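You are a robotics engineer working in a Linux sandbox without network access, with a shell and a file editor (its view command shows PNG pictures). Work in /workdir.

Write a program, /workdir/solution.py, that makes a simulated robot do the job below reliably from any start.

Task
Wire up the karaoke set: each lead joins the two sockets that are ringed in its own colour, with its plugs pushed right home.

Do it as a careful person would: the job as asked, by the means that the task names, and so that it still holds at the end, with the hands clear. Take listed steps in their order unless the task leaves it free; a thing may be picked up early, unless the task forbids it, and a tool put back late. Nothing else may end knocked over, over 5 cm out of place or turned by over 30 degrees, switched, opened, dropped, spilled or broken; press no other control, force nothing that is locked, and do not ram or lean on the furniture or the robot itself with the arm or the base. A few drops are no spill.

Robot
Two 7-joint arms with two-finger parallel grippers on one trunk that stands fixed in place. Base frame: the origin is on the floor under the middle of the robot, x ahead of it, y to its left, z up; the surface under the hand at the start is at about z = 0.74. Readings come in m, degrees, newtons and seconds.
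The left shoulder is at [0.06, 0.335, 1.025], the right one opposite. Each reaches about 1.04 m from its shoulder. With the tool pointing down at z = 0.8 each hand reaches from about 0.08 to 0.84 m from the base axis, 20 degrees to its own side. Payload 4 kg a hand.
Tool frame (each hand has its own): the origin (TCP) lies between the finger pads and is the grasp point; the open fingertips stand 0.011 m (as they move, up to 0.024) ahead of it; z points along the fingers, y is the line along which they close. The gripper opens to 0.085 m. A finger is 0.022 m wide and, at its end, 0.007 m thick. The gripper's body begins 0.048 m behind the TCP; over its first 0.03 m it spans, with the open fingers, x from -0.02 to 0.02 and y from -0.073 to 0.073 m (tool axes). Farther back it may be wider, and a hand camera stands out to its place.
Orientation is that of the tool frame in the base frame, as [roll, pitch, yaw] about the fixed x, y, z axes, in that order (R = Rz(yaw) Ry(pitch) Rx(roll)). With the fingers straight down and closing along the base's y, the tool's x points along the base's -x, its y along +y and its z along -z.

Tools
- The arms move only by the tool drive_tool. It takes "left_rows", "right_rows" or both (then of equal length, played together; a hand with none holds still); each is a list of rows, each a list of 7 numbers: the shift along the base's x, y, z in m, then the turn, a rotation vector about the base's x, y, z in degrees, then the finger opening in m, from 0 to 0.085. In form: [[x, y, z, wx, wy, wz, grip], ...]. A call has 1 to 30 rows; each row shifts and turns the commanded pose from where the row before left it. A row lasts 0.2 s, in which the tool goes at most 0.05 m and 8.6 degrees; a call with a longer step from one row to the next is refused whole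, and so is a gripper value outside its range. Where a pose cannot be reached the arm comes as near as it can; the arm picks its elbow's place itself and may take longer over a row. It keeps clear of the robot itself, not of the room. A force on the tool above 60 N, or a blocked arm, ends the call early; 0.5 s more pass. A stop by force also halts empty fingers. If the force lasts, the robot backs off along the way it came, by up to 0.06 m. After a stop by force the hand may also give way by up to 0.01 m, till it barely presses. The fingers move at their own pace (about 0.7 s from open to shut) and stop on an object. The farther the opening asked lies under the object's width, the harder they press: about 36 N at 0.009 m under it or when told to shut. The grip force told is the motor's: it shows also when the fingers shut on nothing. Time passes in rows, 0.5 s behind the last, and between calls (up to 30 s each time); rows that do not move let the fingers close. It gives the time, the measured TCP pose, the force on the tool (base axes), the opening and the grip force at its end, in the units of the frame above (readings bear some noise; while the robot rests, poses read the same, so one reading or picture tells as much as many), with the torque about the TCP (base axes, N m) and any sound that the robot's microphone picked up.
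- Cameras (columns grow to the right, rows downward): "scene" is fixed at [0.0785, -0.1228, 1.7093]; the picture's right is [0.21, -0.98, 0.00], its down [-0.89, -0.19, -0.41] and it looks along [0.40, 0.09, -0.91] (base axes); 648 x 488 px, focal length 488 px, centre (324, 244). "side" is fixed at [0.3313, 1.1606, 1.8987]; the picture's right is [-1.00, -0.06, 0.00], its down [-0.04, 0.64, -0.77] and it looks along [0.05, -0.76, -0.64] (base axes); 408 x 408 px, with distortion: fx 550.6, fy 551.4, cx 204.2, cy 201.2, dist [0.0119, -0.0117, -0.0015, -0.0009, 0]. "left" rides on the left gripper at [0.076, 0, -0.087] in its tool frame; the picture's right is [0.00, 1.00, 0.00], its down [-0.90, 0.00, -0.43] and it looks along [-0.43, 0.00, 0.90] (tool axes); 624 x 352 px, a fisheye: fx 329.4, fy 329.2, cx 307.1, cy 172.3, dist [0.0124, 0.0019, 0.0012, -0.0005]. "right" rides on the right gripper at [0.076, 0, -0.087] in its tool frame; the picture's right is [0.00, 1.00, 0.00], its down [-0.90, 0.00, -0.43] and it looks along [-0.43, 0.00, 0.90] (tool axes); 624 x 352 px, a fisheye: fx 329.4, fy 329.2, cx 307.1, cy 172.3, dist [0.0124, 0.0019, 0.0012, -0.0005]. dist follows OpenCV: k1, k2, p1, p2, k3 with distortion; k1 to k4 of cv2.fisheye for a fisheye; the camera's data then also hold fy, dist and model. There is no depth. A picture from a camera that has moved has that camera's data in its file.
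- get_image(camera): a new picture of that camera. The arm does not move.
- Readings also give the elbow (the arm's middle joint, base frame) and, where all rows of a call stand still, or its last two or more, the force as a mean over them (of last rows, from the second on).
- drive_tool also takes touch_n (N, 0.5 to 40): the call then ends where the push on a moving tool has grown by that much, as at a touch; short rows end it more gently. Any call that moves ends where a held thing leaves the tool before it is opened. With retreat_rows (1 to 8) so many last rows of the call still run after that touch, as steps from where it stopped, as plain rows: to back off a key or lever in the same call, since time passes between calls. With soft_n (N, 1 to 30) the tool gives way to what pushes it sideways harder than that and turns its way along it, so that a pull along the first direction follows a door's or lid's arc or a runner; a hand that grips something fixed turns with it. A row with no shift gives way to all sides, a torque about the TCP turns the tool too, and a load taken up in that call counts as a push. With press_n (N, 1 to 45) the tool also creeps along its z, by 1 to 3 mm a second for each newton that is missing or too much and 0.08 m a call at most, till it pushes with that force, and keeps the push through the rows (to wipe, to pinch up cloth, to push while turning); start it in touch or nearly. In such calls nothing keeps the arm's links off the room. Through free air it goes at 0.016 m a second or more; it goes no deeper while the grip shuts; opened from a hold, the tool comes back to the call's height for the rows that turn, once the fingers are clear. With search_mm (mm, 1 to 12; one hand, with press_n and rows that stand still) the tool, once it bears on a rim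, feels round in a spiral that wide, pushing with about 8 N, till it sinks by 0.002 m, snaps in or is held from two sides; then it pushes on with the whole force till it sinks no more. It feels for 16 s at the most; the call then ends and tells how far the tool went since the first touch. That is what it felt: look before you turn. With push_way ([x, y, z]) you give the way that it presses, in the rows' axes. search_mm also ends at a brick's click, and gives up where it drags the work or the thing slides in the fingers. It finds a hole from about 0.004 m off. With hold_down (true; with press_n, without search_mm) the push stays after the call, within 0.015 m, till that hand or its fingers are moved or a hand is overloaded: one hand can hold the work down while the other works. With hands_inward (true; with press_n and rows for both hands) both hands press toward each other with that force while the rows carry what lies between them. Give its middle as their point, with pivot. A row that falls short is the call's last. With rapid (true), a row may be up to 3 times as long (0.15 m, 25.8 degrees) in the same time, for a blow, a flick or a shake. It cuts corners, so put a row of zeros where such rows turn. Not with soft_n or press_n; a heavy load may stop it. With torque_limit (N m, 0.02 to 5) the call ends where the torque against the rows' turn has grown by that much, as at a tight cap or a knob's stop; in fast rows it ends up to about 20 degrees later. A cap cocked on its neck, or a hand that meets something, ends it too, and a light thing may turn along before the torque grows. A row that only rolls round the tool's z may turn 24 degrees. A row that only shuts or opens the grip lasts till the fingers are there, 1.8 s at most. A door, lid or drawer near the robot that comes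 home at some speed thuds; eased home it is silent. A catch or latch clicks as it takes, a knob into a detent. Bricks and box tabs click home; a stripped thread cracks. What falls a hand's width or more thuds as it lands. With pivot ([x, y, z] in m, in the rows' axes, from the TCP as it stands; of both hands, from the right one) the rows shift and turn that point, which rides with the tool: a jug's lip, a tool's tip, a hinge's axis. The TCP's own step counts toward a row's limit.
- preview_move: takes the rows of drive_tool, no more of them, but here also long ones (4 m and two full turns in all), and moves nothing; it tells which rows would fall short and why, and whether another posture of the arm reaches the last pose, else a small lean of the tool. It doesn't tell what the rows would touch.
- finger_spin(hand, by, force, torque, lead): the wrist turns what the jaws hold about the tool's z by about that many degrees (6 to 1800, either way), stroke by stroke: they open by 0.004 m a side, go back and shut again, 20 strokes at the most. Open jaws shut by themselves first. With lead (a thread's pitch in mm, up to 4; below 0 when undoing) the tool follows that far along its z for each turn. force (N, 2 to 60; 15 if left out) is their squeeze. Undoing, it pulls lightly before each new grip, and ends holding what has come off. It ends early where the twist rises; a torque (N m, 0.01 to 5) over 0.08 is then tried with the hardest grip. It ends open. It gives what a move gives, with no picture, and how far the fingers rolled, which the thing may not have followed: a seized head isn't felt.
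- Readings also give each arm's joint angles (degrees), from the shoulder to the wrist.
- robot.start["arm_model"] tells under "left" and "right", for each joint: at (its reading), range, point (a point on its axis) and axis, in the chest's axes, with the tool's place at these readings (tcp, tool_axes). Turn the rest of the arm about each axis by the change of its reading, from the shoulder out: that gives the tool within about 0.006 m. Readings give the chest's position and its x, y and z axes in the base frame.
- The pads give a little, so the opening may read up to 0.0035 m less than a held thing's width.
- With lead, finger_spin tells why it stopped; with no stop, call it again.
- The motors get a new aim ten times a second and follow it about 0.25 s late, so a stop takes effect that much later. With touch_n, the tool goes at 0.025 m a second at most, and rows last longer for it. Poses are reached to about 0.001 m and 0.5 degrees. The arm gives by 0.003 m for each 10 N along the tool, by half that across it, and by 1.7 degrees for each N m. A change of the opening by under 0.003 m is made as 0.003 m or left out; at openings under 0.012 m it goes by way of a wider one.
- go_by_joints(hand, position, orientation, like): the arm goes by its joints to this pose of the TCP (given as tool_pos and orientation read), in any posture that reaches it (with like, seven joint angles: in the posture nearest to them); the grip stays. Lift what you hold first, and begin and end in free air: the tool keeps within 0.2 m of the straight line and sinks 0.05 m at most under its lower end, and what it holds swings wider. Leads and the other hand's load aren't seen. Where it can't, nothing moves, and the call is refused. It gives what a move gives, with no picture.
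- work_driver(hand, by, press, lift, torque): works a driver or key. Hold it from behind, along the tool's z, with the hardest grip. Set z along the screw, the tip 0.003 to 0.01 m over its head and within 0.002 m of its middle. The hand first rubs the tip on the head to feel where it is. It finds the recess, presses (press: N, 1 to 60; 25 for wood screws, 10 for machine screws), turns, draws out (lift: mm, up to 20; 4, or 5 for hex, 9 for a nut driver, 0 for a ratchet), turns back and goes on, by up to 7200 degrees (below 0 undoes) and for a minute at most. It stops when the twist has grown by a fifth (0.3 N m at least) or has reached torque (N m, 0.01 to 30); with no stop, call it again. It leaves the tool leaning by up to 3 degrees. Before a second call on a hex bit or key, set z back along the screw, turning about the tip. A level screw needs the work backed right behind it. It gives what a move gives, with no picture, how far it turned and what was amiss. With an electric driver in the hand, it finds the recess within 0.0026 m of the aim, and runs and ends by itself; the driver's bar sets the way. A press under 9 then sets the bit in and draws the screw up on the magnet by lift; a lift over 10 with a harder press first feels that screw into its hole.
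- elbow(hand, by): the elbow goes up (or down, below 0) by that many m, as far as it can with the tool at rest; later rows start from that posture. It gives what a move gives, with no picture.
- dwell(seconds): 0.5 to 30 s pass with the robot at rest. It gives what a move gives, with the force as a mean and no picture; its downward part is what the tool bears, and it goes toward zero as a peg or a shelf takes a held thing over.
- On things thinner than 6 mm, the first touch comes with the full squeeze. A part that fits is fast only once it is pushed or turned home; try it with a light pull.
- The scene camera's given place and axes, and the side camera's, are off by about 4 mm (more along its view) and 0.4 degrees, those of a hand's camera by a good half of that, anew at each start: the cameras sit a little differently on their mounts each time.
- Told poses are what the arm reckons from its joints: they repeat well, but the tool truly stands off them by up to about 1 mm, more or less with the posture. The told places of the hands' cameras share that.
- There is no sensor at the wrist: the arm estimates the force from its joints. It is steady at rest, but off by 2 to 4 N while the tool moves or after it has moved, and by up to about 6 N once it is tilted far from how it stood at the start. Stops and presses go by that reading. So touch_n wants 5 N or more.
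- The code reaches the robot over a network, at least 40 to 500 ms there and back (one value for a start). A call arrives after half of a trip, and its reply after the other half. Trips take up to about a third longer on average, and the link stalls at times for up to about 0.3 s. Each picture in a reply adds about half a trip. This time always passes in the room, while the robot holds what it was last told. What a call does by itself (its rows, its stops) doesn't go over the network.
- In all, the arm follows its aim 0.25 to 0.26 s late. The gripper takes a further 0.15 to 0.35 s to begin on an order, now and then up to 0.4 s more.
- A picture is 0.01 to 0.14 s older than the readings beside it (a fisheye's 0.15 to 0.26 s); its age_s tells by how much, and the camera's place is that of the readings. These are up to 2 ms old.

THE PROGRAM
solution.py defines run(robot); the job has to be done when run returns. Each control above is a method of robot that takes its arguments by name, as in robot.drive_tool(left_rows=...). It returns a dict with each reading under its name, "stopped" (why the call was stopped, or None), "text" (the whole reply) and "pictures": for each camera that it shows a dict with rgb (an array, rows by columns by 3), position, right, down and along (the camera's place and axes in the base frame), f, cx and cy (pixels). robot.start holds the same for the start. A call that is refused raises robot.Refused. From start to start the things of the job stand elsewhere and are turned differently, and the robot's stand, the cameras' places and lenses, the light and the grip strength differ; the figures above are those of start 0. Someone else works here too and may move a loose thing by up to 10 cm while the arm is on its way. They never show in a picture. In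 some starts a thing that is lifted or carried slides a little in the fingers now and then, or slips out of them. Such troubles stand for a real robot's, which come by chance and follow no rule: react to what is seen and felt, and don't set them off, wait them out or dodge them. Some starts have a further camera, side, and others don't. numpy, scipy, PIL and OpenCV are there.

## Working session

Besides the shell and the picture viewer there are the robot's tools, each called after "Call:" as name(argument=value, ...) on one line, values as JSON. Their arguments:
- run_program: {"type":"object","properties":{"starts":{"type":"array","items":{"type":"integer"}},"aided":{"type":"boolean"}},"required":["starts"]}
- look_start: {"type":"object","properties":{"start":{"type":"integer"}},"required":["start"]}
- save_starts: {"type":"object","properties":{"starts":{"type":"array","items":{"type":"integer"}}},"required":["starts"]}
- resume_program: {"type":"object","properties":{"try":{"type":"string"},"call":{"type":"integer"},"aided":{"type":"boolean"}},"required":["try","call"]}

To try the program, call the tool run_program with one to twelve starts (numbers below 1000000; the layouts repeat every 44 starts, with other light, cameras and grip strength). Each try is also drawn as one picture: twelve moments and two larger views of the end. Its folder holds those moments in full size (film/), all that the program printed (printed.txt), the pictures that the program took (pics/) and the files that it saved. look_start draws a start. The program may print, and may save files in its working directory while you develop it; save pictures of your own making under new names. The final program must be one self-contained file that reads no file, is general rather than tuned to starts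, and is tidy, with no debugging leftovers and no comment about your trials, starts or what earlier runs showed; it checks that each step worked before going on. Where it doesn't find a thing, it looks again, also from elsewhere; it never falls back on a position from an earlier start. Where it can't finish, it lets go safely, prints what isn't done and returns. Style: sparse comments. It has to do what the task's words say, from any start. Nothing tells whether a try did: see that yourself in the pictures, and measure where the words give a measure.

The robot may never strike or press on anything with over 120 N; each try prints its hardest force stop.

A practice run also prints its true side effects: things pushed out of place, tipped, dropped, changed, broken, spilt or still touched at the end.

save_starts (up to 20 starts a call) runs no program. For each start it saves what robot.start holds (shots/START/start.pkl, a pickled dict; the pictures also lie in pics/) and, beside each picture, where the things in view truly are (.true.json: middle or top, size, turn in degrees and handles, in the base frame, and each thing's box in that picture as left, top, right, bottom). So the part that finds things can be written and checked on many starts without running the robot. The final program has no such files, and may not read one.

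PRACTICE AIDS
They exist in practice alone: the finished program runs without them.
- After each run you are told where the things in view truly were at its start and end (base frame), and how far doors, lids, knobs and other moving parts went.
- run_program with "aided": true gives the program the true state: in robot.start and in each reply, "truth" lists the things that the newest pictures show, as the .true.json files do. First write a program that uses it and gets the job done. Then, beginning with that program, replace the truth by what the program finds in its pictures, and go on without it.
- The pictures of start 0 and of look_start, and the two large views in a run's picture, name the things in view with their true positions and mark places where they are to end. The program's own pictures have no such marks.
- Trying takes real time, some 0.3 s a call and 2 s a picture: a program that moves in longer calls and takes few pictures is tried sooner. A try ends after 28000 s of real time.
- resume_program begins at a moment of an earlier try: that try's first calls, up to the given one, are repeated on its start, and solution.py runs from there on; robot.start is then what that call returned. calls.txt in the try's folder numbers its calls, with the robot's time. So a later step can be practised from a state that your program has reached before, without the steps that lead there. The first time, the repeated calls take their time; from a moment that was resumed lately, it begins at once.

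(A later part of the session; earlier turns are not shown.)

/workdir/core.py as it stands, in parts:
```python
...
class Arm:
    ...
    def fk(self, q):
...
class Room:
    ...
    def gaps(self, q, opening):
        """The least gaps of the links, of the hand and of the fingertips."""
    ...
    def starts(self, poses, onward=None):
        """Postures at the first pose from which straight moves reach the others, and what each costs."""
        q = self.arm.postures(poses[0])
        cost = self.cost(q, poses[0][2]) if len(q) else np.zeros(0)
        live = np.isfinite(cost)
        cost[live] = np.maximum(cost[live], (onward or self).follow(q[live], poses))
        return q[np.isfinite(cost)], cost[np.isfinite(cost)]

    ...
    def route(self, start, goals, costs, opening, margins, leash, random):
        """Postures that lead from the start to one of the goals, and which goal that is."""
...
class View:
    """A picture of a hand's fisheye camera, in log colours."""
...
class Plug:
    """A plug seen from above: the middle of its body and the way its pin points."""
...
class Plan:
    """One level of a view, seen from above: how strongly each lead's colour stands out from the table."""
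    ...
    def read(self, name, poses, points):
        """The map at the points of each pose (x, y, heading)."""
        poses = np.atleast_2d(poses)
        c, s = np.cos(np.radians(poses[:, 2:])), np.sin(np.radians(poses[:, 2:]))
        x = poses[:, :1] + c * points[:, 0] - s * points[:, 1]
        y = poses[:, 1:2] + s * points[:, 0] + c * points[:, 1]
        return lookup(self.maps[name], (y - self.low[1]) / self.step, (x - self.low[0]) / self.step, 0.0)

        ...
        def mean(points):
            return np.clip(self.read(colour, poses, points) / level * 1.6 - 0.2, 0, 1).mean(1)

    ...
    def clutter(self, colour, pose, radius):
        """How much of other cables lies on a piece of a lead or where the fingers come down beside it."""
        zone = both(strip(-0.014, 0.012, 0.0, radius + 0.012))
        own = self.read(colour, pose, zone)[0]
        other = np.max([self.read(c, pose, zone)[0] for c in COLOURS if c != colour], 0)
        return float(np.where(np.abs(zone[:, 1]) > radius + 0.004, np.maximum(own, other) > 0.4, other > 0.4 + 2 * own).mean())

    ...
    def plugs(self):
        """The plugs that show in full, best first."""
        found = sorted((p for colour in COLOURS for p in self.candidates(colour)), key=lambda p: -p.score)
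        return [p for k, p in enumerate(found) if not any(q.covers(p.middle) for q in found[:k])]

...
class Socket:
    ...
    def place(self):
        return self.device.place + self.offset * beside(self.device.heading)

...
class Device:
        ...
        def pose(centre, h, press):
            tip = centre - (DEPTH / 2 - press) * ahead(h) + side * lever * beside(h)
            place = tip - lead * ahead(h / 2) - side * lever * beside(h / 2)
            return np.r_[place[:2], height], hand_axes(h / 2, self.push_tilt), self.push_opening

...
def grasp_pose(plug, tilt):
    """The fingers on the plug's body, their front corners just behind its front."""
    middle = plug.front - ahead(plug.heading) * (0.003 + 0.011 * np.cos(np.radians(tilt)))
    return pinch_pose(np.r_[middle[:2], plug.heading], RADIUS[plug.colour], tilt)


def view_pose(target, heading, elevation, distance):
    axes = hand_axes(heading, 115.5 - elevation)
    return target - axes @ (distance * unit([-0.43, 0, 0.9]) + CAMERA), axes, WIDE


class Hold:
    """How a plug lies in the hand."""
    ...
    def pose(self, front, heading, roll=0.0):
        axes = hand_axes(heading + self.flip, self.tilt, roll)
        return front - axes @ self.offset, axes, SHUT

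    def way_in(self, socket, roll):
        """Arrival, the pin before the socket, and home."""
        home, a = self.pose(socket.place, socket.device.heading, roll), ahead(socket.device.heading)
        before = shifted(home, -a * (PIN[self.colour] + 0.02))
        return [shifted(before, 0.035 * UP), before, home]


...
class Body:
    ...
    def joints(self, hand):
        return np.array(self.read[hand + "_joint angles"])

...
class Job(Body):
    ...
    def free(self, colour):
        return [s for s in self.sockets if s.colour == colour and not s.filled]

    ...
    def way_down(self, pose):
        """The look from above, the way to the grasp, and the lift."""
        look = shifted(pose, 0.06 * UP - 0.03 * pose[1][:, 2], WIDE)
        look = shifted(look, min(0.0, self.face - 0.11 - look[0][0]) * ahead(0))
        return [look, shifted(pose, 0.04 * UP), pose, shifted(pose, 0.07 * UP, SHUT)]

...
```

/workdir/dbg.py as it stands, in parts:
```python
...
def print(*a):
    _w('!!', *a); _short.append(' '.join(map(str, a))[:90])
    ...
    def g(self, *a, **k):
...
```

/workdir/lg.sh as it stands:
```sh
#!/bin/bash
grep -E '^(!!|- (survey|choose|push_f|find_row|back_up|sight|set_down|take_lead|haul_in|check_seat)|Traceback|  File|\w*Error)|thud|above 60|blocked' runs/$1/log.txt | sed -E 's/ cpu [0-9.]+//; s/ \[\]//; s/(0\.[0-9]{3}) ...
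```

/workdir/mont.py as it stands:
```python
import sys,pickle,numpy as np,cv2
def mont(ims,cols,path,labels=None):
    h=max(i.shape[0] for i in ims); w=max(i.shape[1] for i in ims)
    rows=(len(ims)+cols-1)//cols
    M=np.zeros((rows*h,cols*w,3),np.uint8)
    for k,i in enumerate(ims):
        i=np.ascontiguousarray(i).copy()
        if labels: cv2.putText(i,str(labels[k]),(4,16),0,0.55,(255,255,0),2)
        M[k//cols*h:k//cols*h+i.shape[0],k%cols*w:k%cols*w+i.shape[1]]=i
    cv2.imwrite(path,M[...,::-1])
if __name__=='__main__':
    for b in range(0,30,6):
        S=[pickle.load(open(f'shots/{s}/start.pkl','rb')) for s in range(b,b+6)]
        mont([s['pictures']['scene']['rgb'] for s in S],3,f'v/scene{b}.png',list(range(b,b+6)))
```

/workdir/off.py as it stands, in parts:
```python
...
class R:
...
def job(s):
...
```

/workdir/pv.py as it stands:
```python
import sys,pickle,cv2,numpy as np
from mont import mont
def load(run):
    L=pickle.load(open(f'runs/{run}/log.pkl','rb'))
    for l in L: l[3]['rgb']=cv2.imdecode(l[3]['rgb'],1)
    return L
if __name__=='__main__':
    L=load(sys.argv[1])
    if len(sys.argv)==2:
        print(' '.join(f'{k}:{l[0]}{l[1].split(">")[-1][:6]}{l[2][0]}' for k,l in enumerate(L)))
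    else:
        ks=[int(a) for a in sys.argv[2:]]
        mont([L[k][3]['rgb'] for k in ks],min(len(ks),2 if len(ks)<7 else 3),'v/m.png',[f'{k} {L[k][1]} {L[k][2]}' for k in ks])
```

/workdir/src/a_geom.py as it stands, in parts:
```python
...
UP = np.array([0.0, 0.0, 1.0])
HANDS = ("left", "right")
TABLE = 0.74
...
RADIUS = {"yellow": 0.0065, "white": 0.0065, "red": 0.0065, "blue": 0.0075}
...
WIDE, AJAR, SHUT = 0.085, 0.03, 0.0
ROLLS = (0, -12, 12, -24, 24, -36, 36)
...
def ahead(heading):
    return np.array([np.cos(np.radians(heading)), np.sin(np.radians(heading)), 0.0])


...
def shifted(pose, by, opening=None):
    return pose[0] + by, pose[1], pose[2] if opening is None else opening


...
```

```bash
cd /workdir; ./lg.sh 018_start1 190 | head -50; grep -n -B12 -m1 'passed its l' runs/018_start1/log.txt | cut -c1-220
```

```text
- find_row None ('[<screen [.544, .200] h3.4> <player [.562, .001] h.1> <speaker [.560, -.195] h.1> <microphone [.561, -.338] h1.0>]', 'wall', np.float64(-.488), 'edge', .15) 
- sight 1 [<screen [.544, .199] h3.8>]  
- sight 1 [<screen [.563, .203] h.2>]  
- back_up None [<screen [.563, .203] h.0>]  
- sight 1 [<microphone [.560, -.339] h.5>]  
- sight 1 [<microphone [.561, -.339] h.6>]  
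- back_up None [<microphone [.561, -.339] h.0>]  
- survey [<y[.465, .013] h-57 s.78> <y[.512, .043] h-56 s.74> <w[.333, .101] h-101 s.86> <w[.388, .091] h-101 s.72> <red[.334, -.058] h99 s.82> <red[.280, -.066] h99 s.78> <b[.456, -.120] h1
- choose [left 45 <y@screen [.563, .173]> 0]  
- check_seat .000 [<y@screen [.563, .171]>]  
- survey [<y[.465, .011] h-57 s.77> <w[.333, .099] h-101 s.77> <w[.388, .090] h-101 s.68> <red[.334, -.058] h99 s.82> <red[.280, -.066] h99 s.78> <b[.456, -.120] h111 s.70> <b[.404, -.139] h
- choose [left 45 <y@player [.562, .056]> 0]  
- check_seat .000 [<y@player [.562, .055]>]  
- survey [<w[.387, .089] h-101 s.85> <w[.334, .098] h-101 s.82> <red[.334, -.058] h99 s.82> <red[.280, -.066] h99 s.77> <b[.456, -.120] h111 s.70> <b[.404, -.139] h112 s.68>]  
- choose None  
- choose [right 35 <b@microphone [.561, -.339]> -12]  
- check_seat -.000 [<b@microphone [.561, -.337]>]  
- survey [<w[.388, .088] h-101 s.84> <w[.335, .098] h-101 s.83> <red[.334, -.055] h98 s.80> <red[.280, -.063] h99 s.77> <b[.455, -.181] h96 s.75>]  
- take_lead [right 0]  
- set_down None  
- survey [<w[.388, .088] h-101 s.83> <w[.335, .098] h-101 s.83> <red[.334, -.056] h99 s.81> <red[.280, -.064] h98 s.79> <b[.416, -.171] h85 s.67>]  
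- take_lead [right 0]  
- set_down None  
- survey [<w[.388, .088] h-101 s.84> <w[.335, .098] h-101 s.82> <red[.333, -.055] h99 s.80> <red[.28, -.064] h99 s.78> <b[.454, -.073] h76 s.71>]  
- take_lead [right 0]  
- set_down None  
- survey [<w[.388, .088] h-101 s.84> <w[.335, .098] h-101 s.82> <red[.334, -.056] h99 s.81> <red[.280, -.064] h99 s.80> <b[.396, -.117] h92 s.71>]  
- take_lead [right 0]  
- set_down None  
- survey [<w[.388, .088] h-101 s.84> <w[.335, .098] h-101 s.83> <red[.334, -.056] h99 s.81> <red[.280, -.063] h99 s.80> <b[.457, -.113] h70 s.71>]  
- take_lead [right 0]  
- set_down None  
- survey [<w[.388, .088] h-102 s.85> <w[.335, .098] h-101 s.80> <red[.334, -.056] h99 s.81> <red[.280, -.064] h99 s.80> <b[.416, -.093] h83 s.67>]  
- choose [left 45 <w@player [.562, .000]> 0]  
- check_seat .002 [<w@player [.563, -.000]>]  
- survey [<w[.330, .09] h-97 s.79> <red[.334, -.056] h98 s.79> <red[.375, -.280] h-71 s.57> <b[.418, -.098] h82 s.72>]  
!! the fingers came down on something
- survey [<w[.330, .09] h-96 s.84> <red[.279, -.063] h99 s.82> <red[.334, -.056] h99 s.79> <b[.417, -.098] h82 s.75>]  
- take_lead [right 0]  
- set_down None  
264 survey r go t 535.8 [.448, -.184, 1.0611] [166.0, 11.3, 73.7] F [-1.7, 1.0, -2.5] g .029 .2 ([79, 20, 63, 93, 0, 73, 57], 4.3)  ['heard: thud']
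- survey [<w[.551, -.113] h96 s.66> <red[.279, -.069] h99 s.79> <red[.332, -.057] h101 s.76> <b[.411, -.100] h91 s.72>]  
- choose None  
!! the fingers came down on something
- survey [<w[.536, -.354] h-9 s.67> <red[.280, -.064] h98 s.79> <red[.332, -.056] h100 s.75> <b[.411, -.100] h89 s.70>]  
- take_lead [right 1]  
- set_down None  
- survey [<w[.555, -.176] h1 s.55> <red[.280, -.063] h99 s.81> <red[.332, -.056] h101 s.78> <b[.473, -.264] h-49 s.82>]  
- choose [left 52 <w@speaker [.560, -.141]> 0]  
!! the w plug is not where it was
461-!! the white plug is not where it was
462-+ let_go []
463-- let_go None [] cpu 0.0  
464-+ survey [_]
465-304 survey l go t 620.9 [0.4186, -0.0754, 0.8556] [-162.7, -47.3, -6.5] F [0.1, -0.7, -3.0] g 0.0851 0.1 ([50, 55, -40, 96, -97, -84, 50], 0.4)  
466-305 survey l go t 625.9 [0.2869, 0.1502, 1.1388] [-179.9, -25.6, 0.1] F [0.3, 0.2, -0.5] g 0.0851 0.0 ([-36, 28, -133, 107, -134, -97, 83], 2.1)  
467-306 survey r go t 627.1 [0.381, -0.27, 1.1365] [-179.9, -13.4, 0.0] F [-0.4, 0.9, -1.8] g 0.0848 0.0 ([123, 18, 135, 100, -16, 80, 13], 3.0)  
468-307 survey PIC 60 left
469-308 survey PIC 61 right
470-- survey [<white [0.4369, -0.2603] h4 s0.65> <red [0.3329, -0.062] h100 s0.80> <red [0.2796, -0.0695] h99 s0.80> <blue [0.4691, -0.2611] h-49 s0.81>] [] cpu 1.3  
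471-- choose [right 45 <red@speaker [0.5607, -0.1959]> 0] [] cpu 0.3  
472-+ pick [<red [0.2796, -0.0695] h99 s0.80> right 45 <red@speaker [0.5607, -0.1959]> 0]
473:309 pick r go t 633.9 [0.4517, -0.3461, 0.9168] [160.9, -21.7, 33.1] F [0.6, -1.8, -0.6] g 0.0848 0.1 ([26, 8, 27, 136, 8, 8, 22], 12.5) stopped (right hand): the force on the tool passed its limit at 70 N (the readi
```

View /workdir/runs/018_start1/film.png

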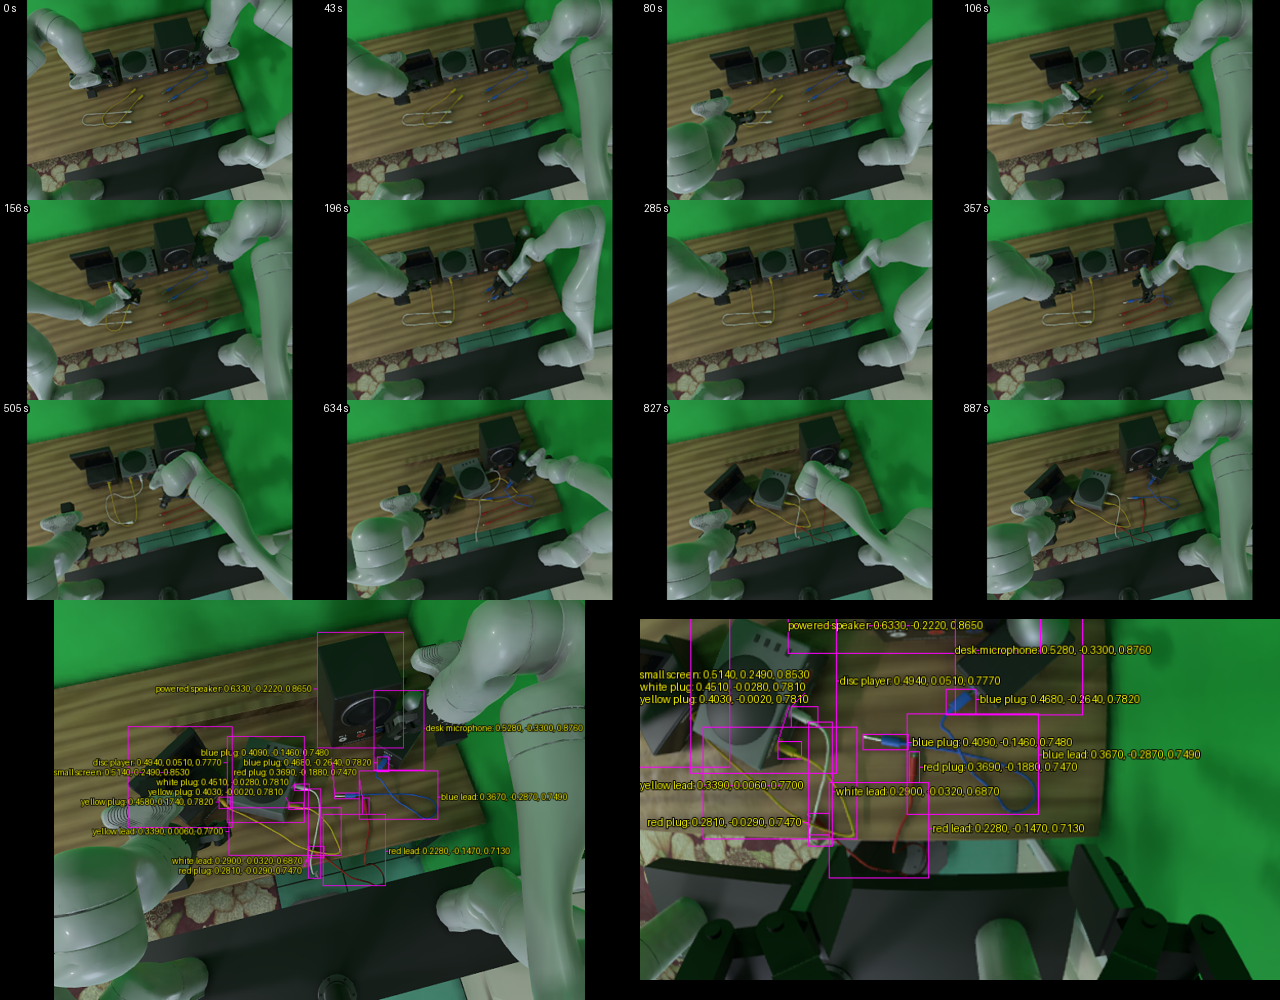

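```bash
cd /workdir; awk '$1>=246 && $1<=268' runs/018_start1/log.txt | cut -c1-200; python pv.py 018_start1 | cut -d' ' -f20-58
```

```text
246 survey l dr t 498.2 [0.2509, 0.1968, 1.1387] [179.9, -25.4, -0.1] F [0.3, -0.1, -2.7] g 0.0851 0.0   
247 survey r go t 499.8 [0.3443, -0.2232, 1.1368] [-179.9, -13.5, -0.1] F [0.6, -0.9, 0.2] g 0.0848 0.0 ([132, 23, 138, 102, -17, 82, 6], 5.0)  
248 survey PIC 48 left
249 survey PIC 49 right
250 move_aside>take_lead r go t 504.9 [0.354, -0.0994, 0.9923] [172.5, -7.6, 50.5] F [-0.4, -0.8, -1.5] g 0.0851 0.1 ([108, 15, 79, 113, -13, 55, 26], 2.9)  
251 move_aside>take_lead r go t 509.8 [0.3299, 0.0859, 0.8553] [179.9, -19.9, 84.1] F [0.3, -0.7, 0.4] g 0.0848 0.0 ([42, 30, -11, 111, -13, 23, 45], 0.8)  
252 move_aside>take_lead>find_again PIC 50 right
253 move_aside>take_lead r dr t 512.5 [0.3299, 0.0859, 0.8554] [179.9, -19.9, 84.1] F [0.3, -0.7, 0.4] g 0.0244 0.0   
254 move_aside>take_lead r dr t 513.8 [0.3289, 0.0976, 0.7806] [179.8, -20.0, 83.6] F [-0.5, 0.3, 0.7] g 0.0244 0.0   
255 move_aside>take_lead r dr t 515.0 [0.3292, 0.0971, 0.7673] [-179.6, -20.1, 83.4] F [-1.2, -0.4, 1.3] g 0.0244 0.1   
256 move_aside>take_lead r dr t 516.8 [0.3291, 0.0971, 0.7675] [-179.6, -20.1, 83.4] F [0.3, 0.2, 1.2] g 0.0129 31.1   
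257 move_aside>take_lead r dr t 518.3 [0.3292, 0.0972, 0.8382] [-179.6, -20.0, 83.4] F [-0.1, 0.4, -3.4] g 0.0129 31.2   
258 move_aside>set_down r dr t 523.6 [0.3416, 0.0368, 0.8268] [179.6, -20.1, -149.9] F [1.7, 2.8, -2.8] g 0.0129 31.1   
259 move_aside>set_down r dr t 524.8 [0.3399, 0.0361, 0.7813] [-179.6, -20.2, -150.1] F [0.7, 1.4, -0.8] g 0.0129 30.7   
260 move_aside>set_down r dr t 526.1 [0.3404, 0.0363, 0.769] [179.6, -20.1, -149.9] F [2.7, 2.5, 0.7] g 0.0129 30.8   
261 move_aside>set_down r dr t 527.7 [0.3408, 0.0362, 0.7687] [179.6, -19.9, -149.8] F [3.8, 1.7, 0.0] g 0.0304 0.1   
262 move_aside>set_down r dr t 528.9 [0.3411, 0.0367, 0.8373] [-179.8, -19.8, -150.5] F [4.0, 3.2, -3.7] g 0.0304 0.0   
263 survey l go t 530.3 [0.2974, 0.1835, 1.1386] [179.9, -25.3, -0.1] F [-2.2, 0.5, -2.3] g 0.0851 0.1 ([-47, 31, -138, 109, -135, -96, 88], 1.8)  
264 survey r go t 535.8 [0.4483, -0.1846, 1.0611] [166.0, 11.3, 73.7] F [-1.7, 1.0, -2.5] g 0.0297 0.2 ([79, 20, 63, 93, 0, 73, 57], 4.3)  ['heard: thud']
265 survey r go t 539.4 [0.3912, -0.2367, 1.1364] [-179.9, -13.7, 0.3] F [0.3, 0.7, -3.1] g 0.0297 0.0 ([120, 18, 126, 98, -16, 79, 8], 4.1)  
266 survey r dr t 541.7 [0.3913, -0.2367, 1.1365] [-179.9, -13.7, -0.1] F [1.1, 0.6, -2.7] g 0.0851 0.0   
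267 survey PIC 51 left
268 survey PIC 52 right
19:87surveyr 20:90find_ar 21:95pickr 22:101plug_ir 23:119check_r 24:122surveyl 25:123surveyr 26:126find_ar 27:140surveyl 28:141surveyr 29:143find_ar 30:157surveyl 31:158surveyr 32:160find_ar 33:174surveyl 34:175surveyr 35:177find_ar 36:191surveyl 37:192surveyr 38:194find_ar 39:208surveyl 40:209surveyr 41:212find_al 42:217pickl 43:221plug_il 44:234check_l 45:237surveyl 46:238surveyr 47:240find_al 48:248surveyl 49:249surveyr 50:252find_ar 51:267surveyl 52:268surveyr 53:271take_lr 54:281surveyl 55:282surveyr 56:285take_lr 57:299surveyl
```

```bash
cd /workdir; python pv.py 018_start1 25 28 47 50 51 52; awk '$1>=126 && $1<=140' runs/018_start1/log.txt | cut -c1-150
```

```text
126 move_aside>take_lead>find_again PIC 26 right
127 move_aside>take_lead r dr t 252.1 [0.4532, -0.1766, 0.8553] [180.0, -20.1, -84.3] F [-1.7, -0.2, -0.3] g 0.0261 0.1   
128 move_aside>take_lead r dr t 253.3 [0.457, -0.1908, 0.7805] [179.9, -19.9, -85.2] F [-1.1, 0.3, 0.1] g 0.0261 0.0   
129 move_aside>take_lead r dr t 254.5 [0.4565, -0.1909, 0.767] [180.0, -19.9, -85.2] F [-0.7, -0.2, 0.6] g 0.0261 0.1   
130 move_aside>take_lead r dr t 256.1 [0.4567, -0.1908, 0.7671] [180.0, -19.8, -85.2] F [-0.8, -0.3, 0.8] g 0.0149 30.4   
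131 move_aside>take_lead r dr t 257.6 [0.4565, -0.1902, 0.8381] [180.0, -19.8, -85.2] F [0.1, -1.8, -2.4] g 0.0149 31.0   
132 move_aside>set_down r dr t 259.9 [0.4165, -0.181, 0.8263] [-179.8, -19.9, -119.9] F [0.8, -0.4, -2.0] g 0.0149 30.4   
133 move_aside>set_down r dr t 261.1 [0.4171, -0.1814, 0.7809] [-179.8, -19.9, -119.8] F [-0.5, -0.1, -1.1] g 0.0149 30.5   
134 move_aside>set_down r dr t 262.4 [0.4172, -0.1813, 0.7684] [179.7, -20.0, -120.1] F [-1.9, -0.1, -0.5] g 0.0149 31.0   
135 move_aside>set_down r dr t 264.0 [0.4172, -0.1814, 0.7684] [179.7, -20.0, -120.1] F [-2.0, -0.1, -0.2] g 0.0304 0.0   
136 move_aside>set_down r dr t 265.2 [0.4164, -0.1807, 0.8374] [179.9, -19.6, -120.2] F [-1.5, -0.1, -2.5] g 0.0304 0.0   
137 survey r go t 269.1 [0.4289, -0.0485, 1.0621] [-164.1, 8.6, -62.6] F [-0.7, 0.1, -2.8] g 0.0304 0.1 ([85, 16, 68, 97, -28, 64, -74], 3.0)  
138 survey r go t 274.1 [0.3757, -0.2486, 1.1364] [-179.9, -13.4, 0.0] F [-0.2, 1.4, -1.1] g 0.0304 0.1 ([125, 19, 133, 100, -16, 80, 10], 5.3)  
139 survey r dr t 275.9 [0.3758, -0.2487, 1.1364] [-179.9, -13.4, 0.0] F [-0.2, 1.3, -1.0] g 0.0848 0.1   
140 survey PIC 27 left
```

View /workdir/v/m.png

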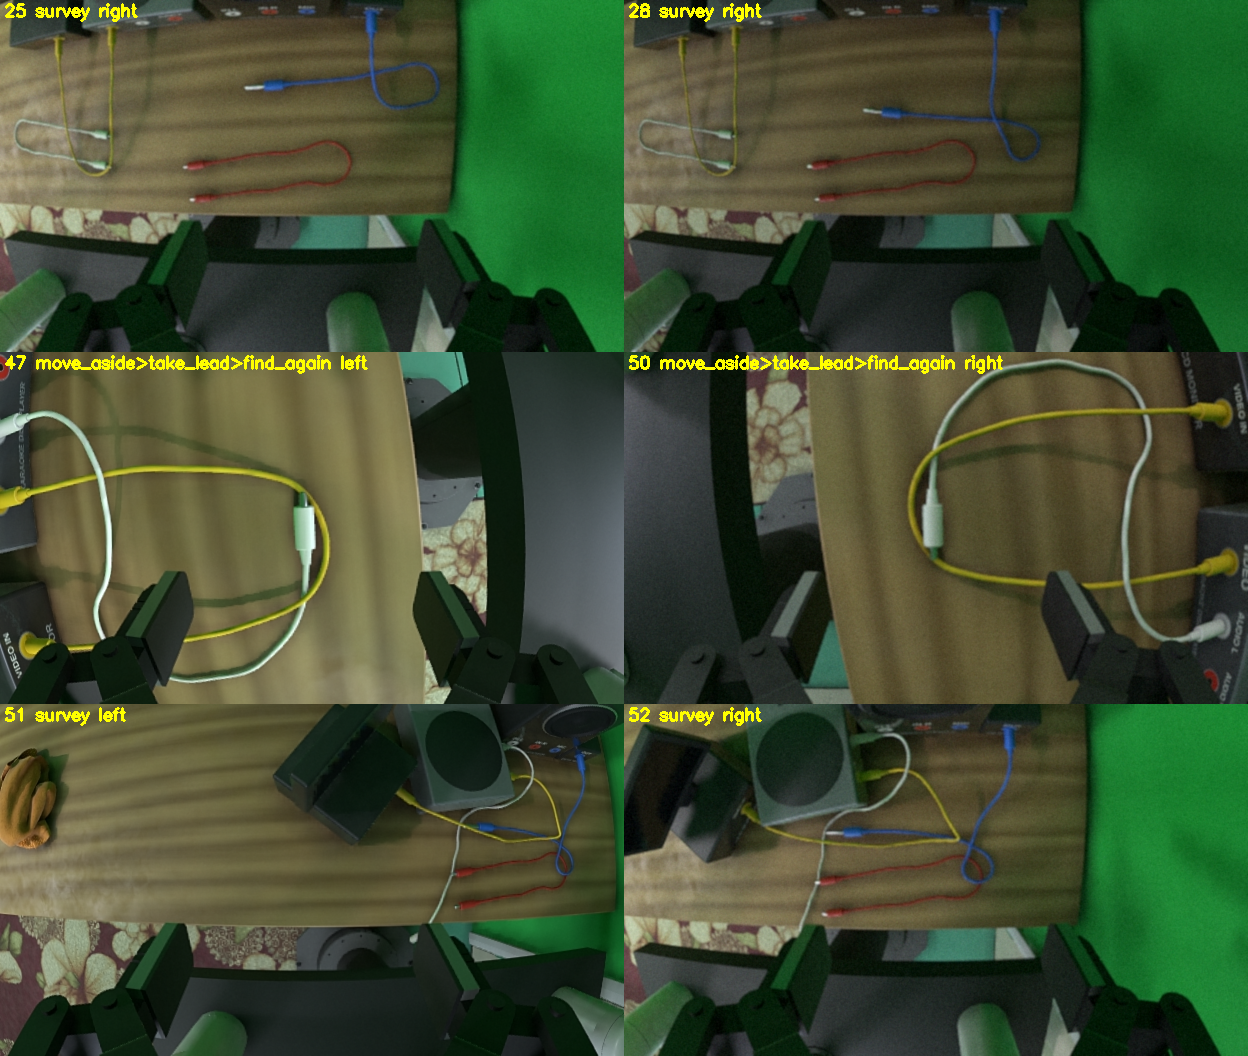

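```bash
cd /workdir; python - <<'EOF'
from off import *
import pv
from mont import mont
B=pv.load('018_start1')
ims=[]
for k in (25,28,31,46):
    v=View(B[k][3]); plan=Plan(v,(.25,v.eye[1]-.22),(.56,v.eye[1]+.4),TABLE+.007)
    print(k,[(p.colour,round(plan.clutter(p.colour,p.pose,RADIUS[p.colour]),3)) for p in plan.plugs() if p.score>.5])
    m=plan.maps
    if k in(25,46): ims+= [np.clip(np.dstack([m['red']+m['yellow'],m['yellow'],m['blue']])*255,0,255).astype(np.uint8)[::-1,::-1], np.clip(np.dstack([m['white']]*3)*255,0,255).astype(np.uint8)[::-1,::-1]]
mont(ims,2,'v/m.png')
EOF
./lg.sh 018_start2 150 | grep -v 'cannot get' | awk '!(/survey/ && n++>5)' | head -44;  ./lg.sh 018_start3 130 | grep -v survey | head -40
```

```text
25 [('red', 0.0), ('red', 0.0), ('blue', 0.026), ('white', 0.0), ('white', 0.0), ('white', 0.103), ('white', 0.0), ('yellow', 0.0), ('white', 0.0)]
28 [('red', 0.0), ('red', 0.0), ('blue', 0.047), ('white', 0.0), ('yellow', 0.0), ('white', 0.0), ('white', 0.073), ('white', 0.0), ('white', 0.0), ('yellow', 0.0)]
31 [('red', 0.0), ('red', 0.0), ('blue', 0.042), ('white', 0.0), ('white', 0.092), ('white', 0.0), ('red', 0.0), ('white', 0.0), ('white', 0.0), ('yellow', 0.004)]
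46 [('red', 0.0), ('blue', 0.051), ('white', 0.0), ('red', 0.081), ('white', 0.0), ('white', 0.0), ('yellow', 0.0), ('yellow', 0.0), ('white', 0.0), ('red', 0.066), ('white', 0.137)]
- find_row None ('[<screen [.533, .179] h34.5> <player [.561, .003] h1.1> <speaker [.562, -.192] h-.0> <microphone [.560, -.336] h-1.8>]', 'wall', np.
- sight 1 [<screen [.533, .179] h34.3>]  
- sight 1 [<screen [.561, .248] h-.3>]  
- back_up None [<screen [.561, .248] h.0>]  
- sight 3 [<player [.560, .003] h.1>]  
- back_up None [<player [.560, .003] h.0>]  
- sight 1 [<microphone [.560, -.338] h-2.4>]  
- sight 1 [<microphone [.563, -.343] h.4>]  
- back_up None [<microphone [.563, -.343] h.0>]  
- survey [<y[.423, .042] h-97 s.77> <y[.476, .036] h-88 s.71> <w[.349, .046] h-75 s.85> <w[.280, .045] h-109 s.79> <red[.296, -.065] h76 s.76> <red[.3
- take_lead [right 0]  
- set_down None  
- survey [<y[.476, .038] h-88 s.81> <y[.423, .044] h-96 s.77> <w[.349, .046] h-75 s.85> <w[.280, .045] h-109 s.79> <red[.349, -.081] h75 s.79> <red[.2
- take_lead [right 0]  
- set_down None  
- survey [<y[.476, .038] h-88 s.79> <y[.422, .044] h-97 s.78> <w[.349, .046] h-75 s.85> <w[.280, .045] h-108 s.79> <red[.349, -.081] h75 s.80> <red[.2
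- choose [right 35 <b@microphone [.563, -.343]> 12]  
- check_seat -.001 [<b@microphone [.560, -.346]>]  
- survey [<y[.476, .036] h-87 s.73> <y[.423, .041] h-97 s.78> <w[.349, .046] h-75 s.85> <w[.281, .045] h-108 s.79> <red[.349, -.083] h76 s.77> <red[.2
- take_lead [right 0]  
- set_down None  
- survey [<y[.423, .041] h-96 s.79> <y[.476, .036] h-88 s.72> <w[.349, .046] h-75 s.86> <w[.280, .045] h-108 s.79> <red[.349, -.083] h76 s.79> <red[.2
- take_lead [right 0]  
- set_down None  
- survey [<y[.476, .036] h-88 s.79> <y[.423, .042] h-96 s.71> <w[.349, .046] h-75 s.85> <w[.280, .045] h-109 s.80> <red[.296, -.067] h76 s.77> <red[.3
- take_lead [right 0]  
- set_down None  
- take_lead [right 0]  
- set_down None  
- take_lead [right 0]  
- set_down None  
- choose [left 35 <y@screen [.561, .218]> 0]  
- check_seat -.001 [<y@screen [.560, .215]>]  
- choose [left 35 <y@player [.560, .058]> 0]  
- check_seat -.000 [<y@player [.560, .055]>]  
- choose [left 45 <red@speaker [.562, -.192]> -12]  
!! the left arm finds no free way
- choose [left 45 <red@speaker [.562, -.192]> 0]  
- check_seat -.001 [<red@speaker [.56, -.194]>]  
- choose [right 35 <red@player [.560, -.054]> 12]  
- check_seat -.000 [<red@player [.560, -.055]>]  
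- choose [left 35 <w@player [.560, -.000]> 0]  
- check_seat -.000 [<w@player [.561, -.0]>]  
- choose [left 52 <w@speaker [.56, -.140]> 0]  
- find_row None ('[<screen [.579, .197] h6.8> <player [.61, .003] h.1> <speaker [.611, -.195] h.1> <microphone [.611, -.338] h1.0>
- sight 1 [<screen [.578, .196] h6.9>]  
- sight 1 [<screen [.610, .204] h.3>]  
- back_up None [<screen [.610, .204] h.0>]  
- sight 1 [<microphone [.611, -.338] h.5>]  
- back_up None [<microphone [.611, -.338] h.0>]  
- take_lead [right 0]  
- set_down None  
- choose None  
- take_lead [right 0]  
- set_down None  
- choose None  
- take_lead [right 0]  
- set_down None  
- take_lead [right 0]  
- set_down None  
- take_lead [right 0]  
- set_down None  
- choose [left 45 <y@screen [.610, .174]> 0]  
- check_seat .002 [<y@screen [.610, .172]>]  
- choose [left 45 <y@player [.609, .058]> 0]  
- check_seat .000 [<y@player [.608, .055]>]  
- choose [left 45 <w@player [.608, .000]> 0]  
- check_seat -.000 [<w@player [.608, .001]>]  
- sight 1 [<player [.610, .001] h.1>]  
- back_up None [<player [.610, .001] h.0>]  
- take_lead [left 5]  
- set_down None  
- choose [right 52 <w@speaker [.611, -.141]> 0]  
- check_seat .000 [<w@speaker [.610, -.142]>]  
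- choose [right 25 <red@player [.610, -.053]> 12]  
- check_seat -.000 [<red@player [.611, -.054]>]  
- choose [left 45 <red@speaker [.610, -.196]> 0]  
- check_seat .000 [<red@speaker [.608, -.194]>]  
- take_lead [right 0]  
- set_down None  
- take_lead [right 0]  
- set_down None  
- take_lead [right 0]  
- set_down None  
```

View /workdir/v/m.png

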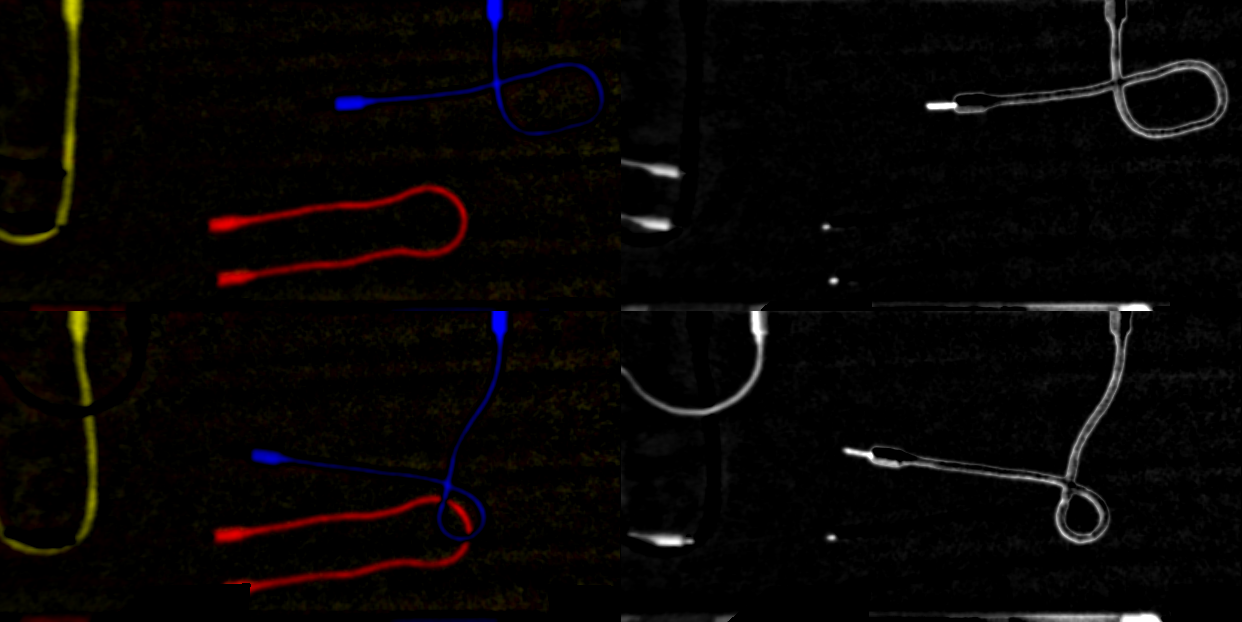

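```bash
cd /workdir; python - <<'EOF'
import pv
from mont import mont
ims=[];lab=[]
for r,n in (('018_start2',(0,2,3,8,12,15)),('018_start3',(0,1,3,8,10,12))):
    B=pv.load(r); ks=[k for k,l in enumerate(B) if l[1]=='survey' and l[2]=='right']
    for i in n: ims.append(B[ks[i]][3]['rgb'][:230,:500]); lab.append(f'{r[-1]} s{i} call {B[ks[i]][0]}')
mont(ims,3,'v/m.png',lab)
EOF
grep -n -B6 -m1 'finds no free' runs/018_start2/log.txt | cut -c1-170; grep -n -B8 -m1 'cannot get' runs/018_start2/log.txt | cut -c1-170;  grep -n -B8 -m1 'cannot get' runs/018_start3/log.txt | cut -c1-170; grep -n -B7 -m1 'finds no free' runs/018_start3/log.txt | cut -c1-170
```

```text
375-247 survey r go t 479.7 [0.3551, -0.2156, 1.136] [179.9, -13.3, -0.1] F [-0.5, 0.5, 1.2] g 0.0853 0.0 ([129, 22, 133, 100, -17, 81, 5], 4.5)  
376-248 survey PIC 46 left
377-249 survey PIC 47 right
378-- survey [<white [0.3499, 0.0459] h-66 s0.88> <white [0.2803, 0.0419] h-111 s0.82> <red [0.2968, -0.0678] h75 s0.77> <red [0.349, -0.0838] h75 s0.75> <blue [0.4555, -
379-- choose [left 45 <red@speaker [0.5624, -0.1922]> -12] [] cpu 0.1  
380-+ pick [<red [0.2968, -0.0678] h75 s0.77> left 45 <red@speaker [0.5624, -0.1922]> -12]
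381:!! the left arm finds no free way
575-- find_again <blue [0.455, -0.1271] h76 s0.70> [] cpu 0.2  
576-384 move_aside>take_lead r dr t 690.5 [0.4476, -0.1578, 0.8553] [-180.0, -20.0, 76.8] F [0.9, -0.4, -0.6] g 0.0255 0.0   
577-385 move_aside>take_lead r dr t 691.7 [0.4494, -0.1488, 0.7808] [-180.0, -20.0, 76.3] F [0.4, -1.5, 0.3] g 0.0255 0.0   
578-386 move_aside>take_lead r dr t 692.8 [0.4497, -0.1486, 0.7672] [180.0, -20.0, 75.8] F [0.6, -1.4, 1.8] g 0.0255 0.0   
579-387 move_aside>take_lead r dr t 694.6 [0.4502, -0.1483, 0.7674] [180.0, -20.0, 75.8] F [1.0, -1.1, 1.4] g 0.0148 35.0   
580-388 move_aside>take_lead r dr t 695.9 [0.4497, -0.1487, 0.8375] [179.9, -20.0, 75.9] F [-0.4, -1.4, -0.4] g 0.0148 34.8   
581-- take_lead [right 0] [] cpu 0.3  
582-+ set_down [right]
583:!! the right arm cannot get there
561-369 move_aside>set_down r dr t 695.5 [0.4347, 0.1281, 0.8263] [-179.6, -19.9, 29.8] F [1.3, -1.5, 1.0] g 0.0148 43.2   
562-370 move_aside>set_down r dr t 696.7 [0.4344, 0.1286, 0.7819] [179.9, -20.2, 29.6] F [0.9, -1.3, 1.9] g 0.0148 42.7   
563-371 move_aside>set_down r dr t 697.9 [0.4341, 0.1275, 0.7674] [179.9, -20.2, 30.1] F [1.5, -1.5, 1.5] g 0.0148 42.7   
564-372 move_aside>set_down r dr t 699.5 [0.4342, 0.1276, 0.7674] [179.9, -20.2, 30.1] F [1.4, -1.5, 1.6] g 0.0304 0.0   
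565-373 move_aside>set_down r dr t 700.8 [0.4345, 0.1277, 0.8374] [179.9, -20.2, 30.1] F [1.7, -2.2, 1.8] g 0.0304 0.0   
566-- set_down None [] cpu 0.6  
567-- move_aside None [] cpu 1.0  
568-+ survey [_]
569:!! the left arm cannot get there
622-408 plug_in>check_seat l dr t 757.8 [0.584, -0.3368, 0.7978] [-179.4, -51.8, -0.4] F [2.7, 2.9, -2.8] g 0.0304 0.0   
623-409 plug_in>check_seat l dr t 759.5 [0.5533, -0.3367, 0.8575] [-179.3, -51.8, -0.5] F [3.2, 2.3, -1.7] g 0.0304 0.1   
624-410 plug_in>check_seat l dr t 761.5 [0.5537, -0.3365, 0.8577] [-179.4, -51.8, -0.4] F [2.2, 2.9, -1.6] g 0.0853 0.1   
625-411 plug_in>check_seat PIC 77 left
626-- check_seat 0.0020 [<blue@microphone [0.61, -0.3369]>] cpu 0.0  
627-- plug_in None [<blue@microphone [0.61, -0.3369]>] cpu 0.2  
628-+ survey [_]
629:!! the left arm finds no free way
```

View /workdir/v/m.png

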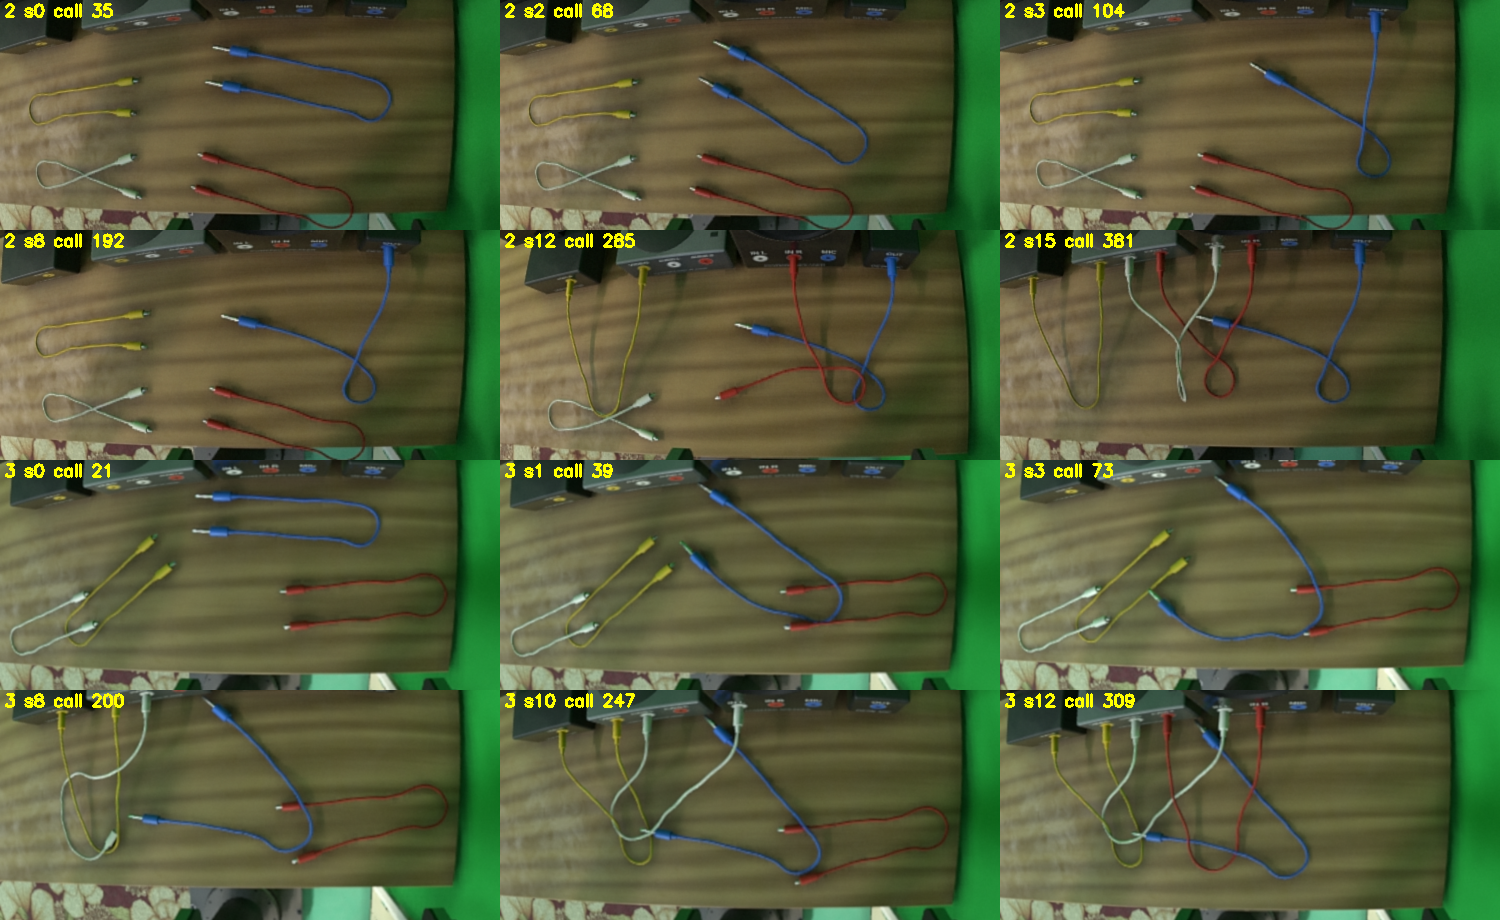

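```bash
cd /workdir; cat > t7.py <<'EOF'
from off import *
import pv,time
for s,run,k in((3,'018_start3',77),(2,'018_start2',47)):
    j,P=job(s); B=pv.load(run); j.read.update(B[k][4])
    for d in j.devices:
        for so in d.sockets: so.filled=(s==3 and so.colour!='blue')
    if s==2: j.devices[0].place[1]=.248
    room=j.room('left'); q=j.joints('left'); print(q, [g.round(3) for g in room.gaps(q[None],WIDE)], j.joints('right'))
    if s==3:
        ways=[[view_pose(np.array([j.face-.25,j.middle+.17,TABLE]),0,90,.51)]]
    else:
        p=Plug('red',np.array([.2968,-.0678,.7465]),75,1); down=j.way_down(grasp_pose(p,45)); ways=[down+Hold(p,down[2]).way_in(j.free('red')[1],-12),down]
    for w in ways:
        G,c=room.starts(w); o=np.argsort(c)[:24]; print(len(G),G[o[:3]].round(),c[o[:3]])
        for seed in range(3):
            t=time.time(); r=room.route(q,G[o],c[o],WIDE,(.025,.025,.03),None,np.random.default_rng(seed)); print(None if r[0] is None else len(r[0]),round(time.time()-t,1),end='; ')
        print()
EOF
python t7.py
```

```text
[  65.5   77.4  -20.2   27.4 -105.9  -70.4   88.9] [array([0.055]), array([0.061]), array([0.044])] [ -72.1    6.1 -100.6   92.5   12.5   76.8  -29.5]
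33 [[ -43.   30. -130.  106.   48.   94.  -88.]
 [ -43.   30. -131.  106. -132.  -94.   92.]
 [ -37.   33. -131.  106.   51.   98.  -92.]] [3.475 3.482 3.506]
3 0.3; None 0.3; 2 0.3; 
[ -49.9   32.3 -148.   111.7 -137.9 -100.    83.3] [array([0.101]), array([0.16]), array([0.168])] [129.1  21.8 133.1 100.5 -16.8  81.4   4.8]
10 [[  70.   66.  -13.   50. -150. -107.   22.]
 [  68.   67.  -20.   50. -145. -108.   20.]
 [  70.   66.  -13.   50.   30.  107. -158.]] [3.825 3.866 3.895]
None 1.3; None 1.3; 2 0.7; 
10 [[  68.   67.  -20.   50. -145. -108.   20.]
 [  68.   67.  -20.   50.   35.  108. -160.]
 [  70.   66.  -13.   50.   30.  107. -158.]] [3.06  3.091 3.319]
3 1.1; None 1.2; None 1.2; 
```

```bash
cd /workdir; cat > t8.py <<'EOF'
from off import *
import time,os
rng=np.random.default_rng(1)
if not os.path.exists('bench.pkl'):
  Q=[]
  for s in (1,2,3,5,14,16,19,22):
    j,P=job(s); per={}
    for h in HANDS:
        y=j.middle+.17 if h=='left' else max(j.middle-.25,j.wall+.15)
        F=[j.room(h).starts([view_pose(np.array([j.face-b,y,TABLE]),0,e,.51)]) for e,b in((90,.25),(102,.24))]
        per[h]=(np.concatenate([f[0] for f in F]),np.concatenate([f[1]+2*k for k,f in enumerate(F)]))
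        j.read[h+'_joint angles']=per[h][0][per[h][1].argmin()]
    for h in HANDS:
        room=j.room(h); W=[]
        for p in P:
            for tilt in (45,25): W.append(j.way_down(grasp_pose(p,tilt)))
        for so in j.sockets:
            p=Plug(so.colour,np.array([.4,0,.747]),0,1); hp=Hold(p,grasp_pose(p,45)).pose(so.place,0,rng.choice(ROLLS)); W.append([shifted(hp,.06*UP-.03*ahead(0),WIDE)])
        for w in W:
            G,c=room.starts(w)
            if len(G) and c.min()<12 and rng.random()<.5:
                o=np.argsort(c)[:24]; Q.append((room,j.joints(h),G[o],c[o])); o2=np.argsort(per[h][1])[:24]; Q.append((room,G[o[0]],per[h][0][o2],per[h][1][o2]))
  pickle.dump(Q,open('bench.pkl','wb'))
Q=pickle.load(open('bench.pkl','rb')); R=[];T=[];Ln=[];Dv=[]
for room,q,G,c in Q:
    t=time.time(); r=room.route(q,G,c,WIDE,(.025,.025,.03),None,rng); T.append(time.time()-t); R.append(0 if r[0] is None else len(r[0]))
    if r[0] is not None:
        n=np.r_[[q],r[0]]; Ln.append(np.abs(np.diff(n,axis=0)).max(1).sum())
        p=room.arm.fk(np.concatenate([np.linspace(a,b,20) for a,b in zip(n,n[1:])]))[0]; Dv.append(np.r_[p.min(0),p.max(0)])
print(len(Q),'hops',np.bincount(R),'time mean %.2f max %.1f'%(np.mean(T),max(T)),'len',np.mean(Ln).round(),np.min(Dv,0)[:3],np.max(Dv,0)[3:])
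EOF
python t8.py
```

```text
220 hops [ 14 132  67   6   1] time mean 0.10 max 1.3 len 121.0 [ 0.232 -0.453  0.822] [0.783 0.233 1.303]
```

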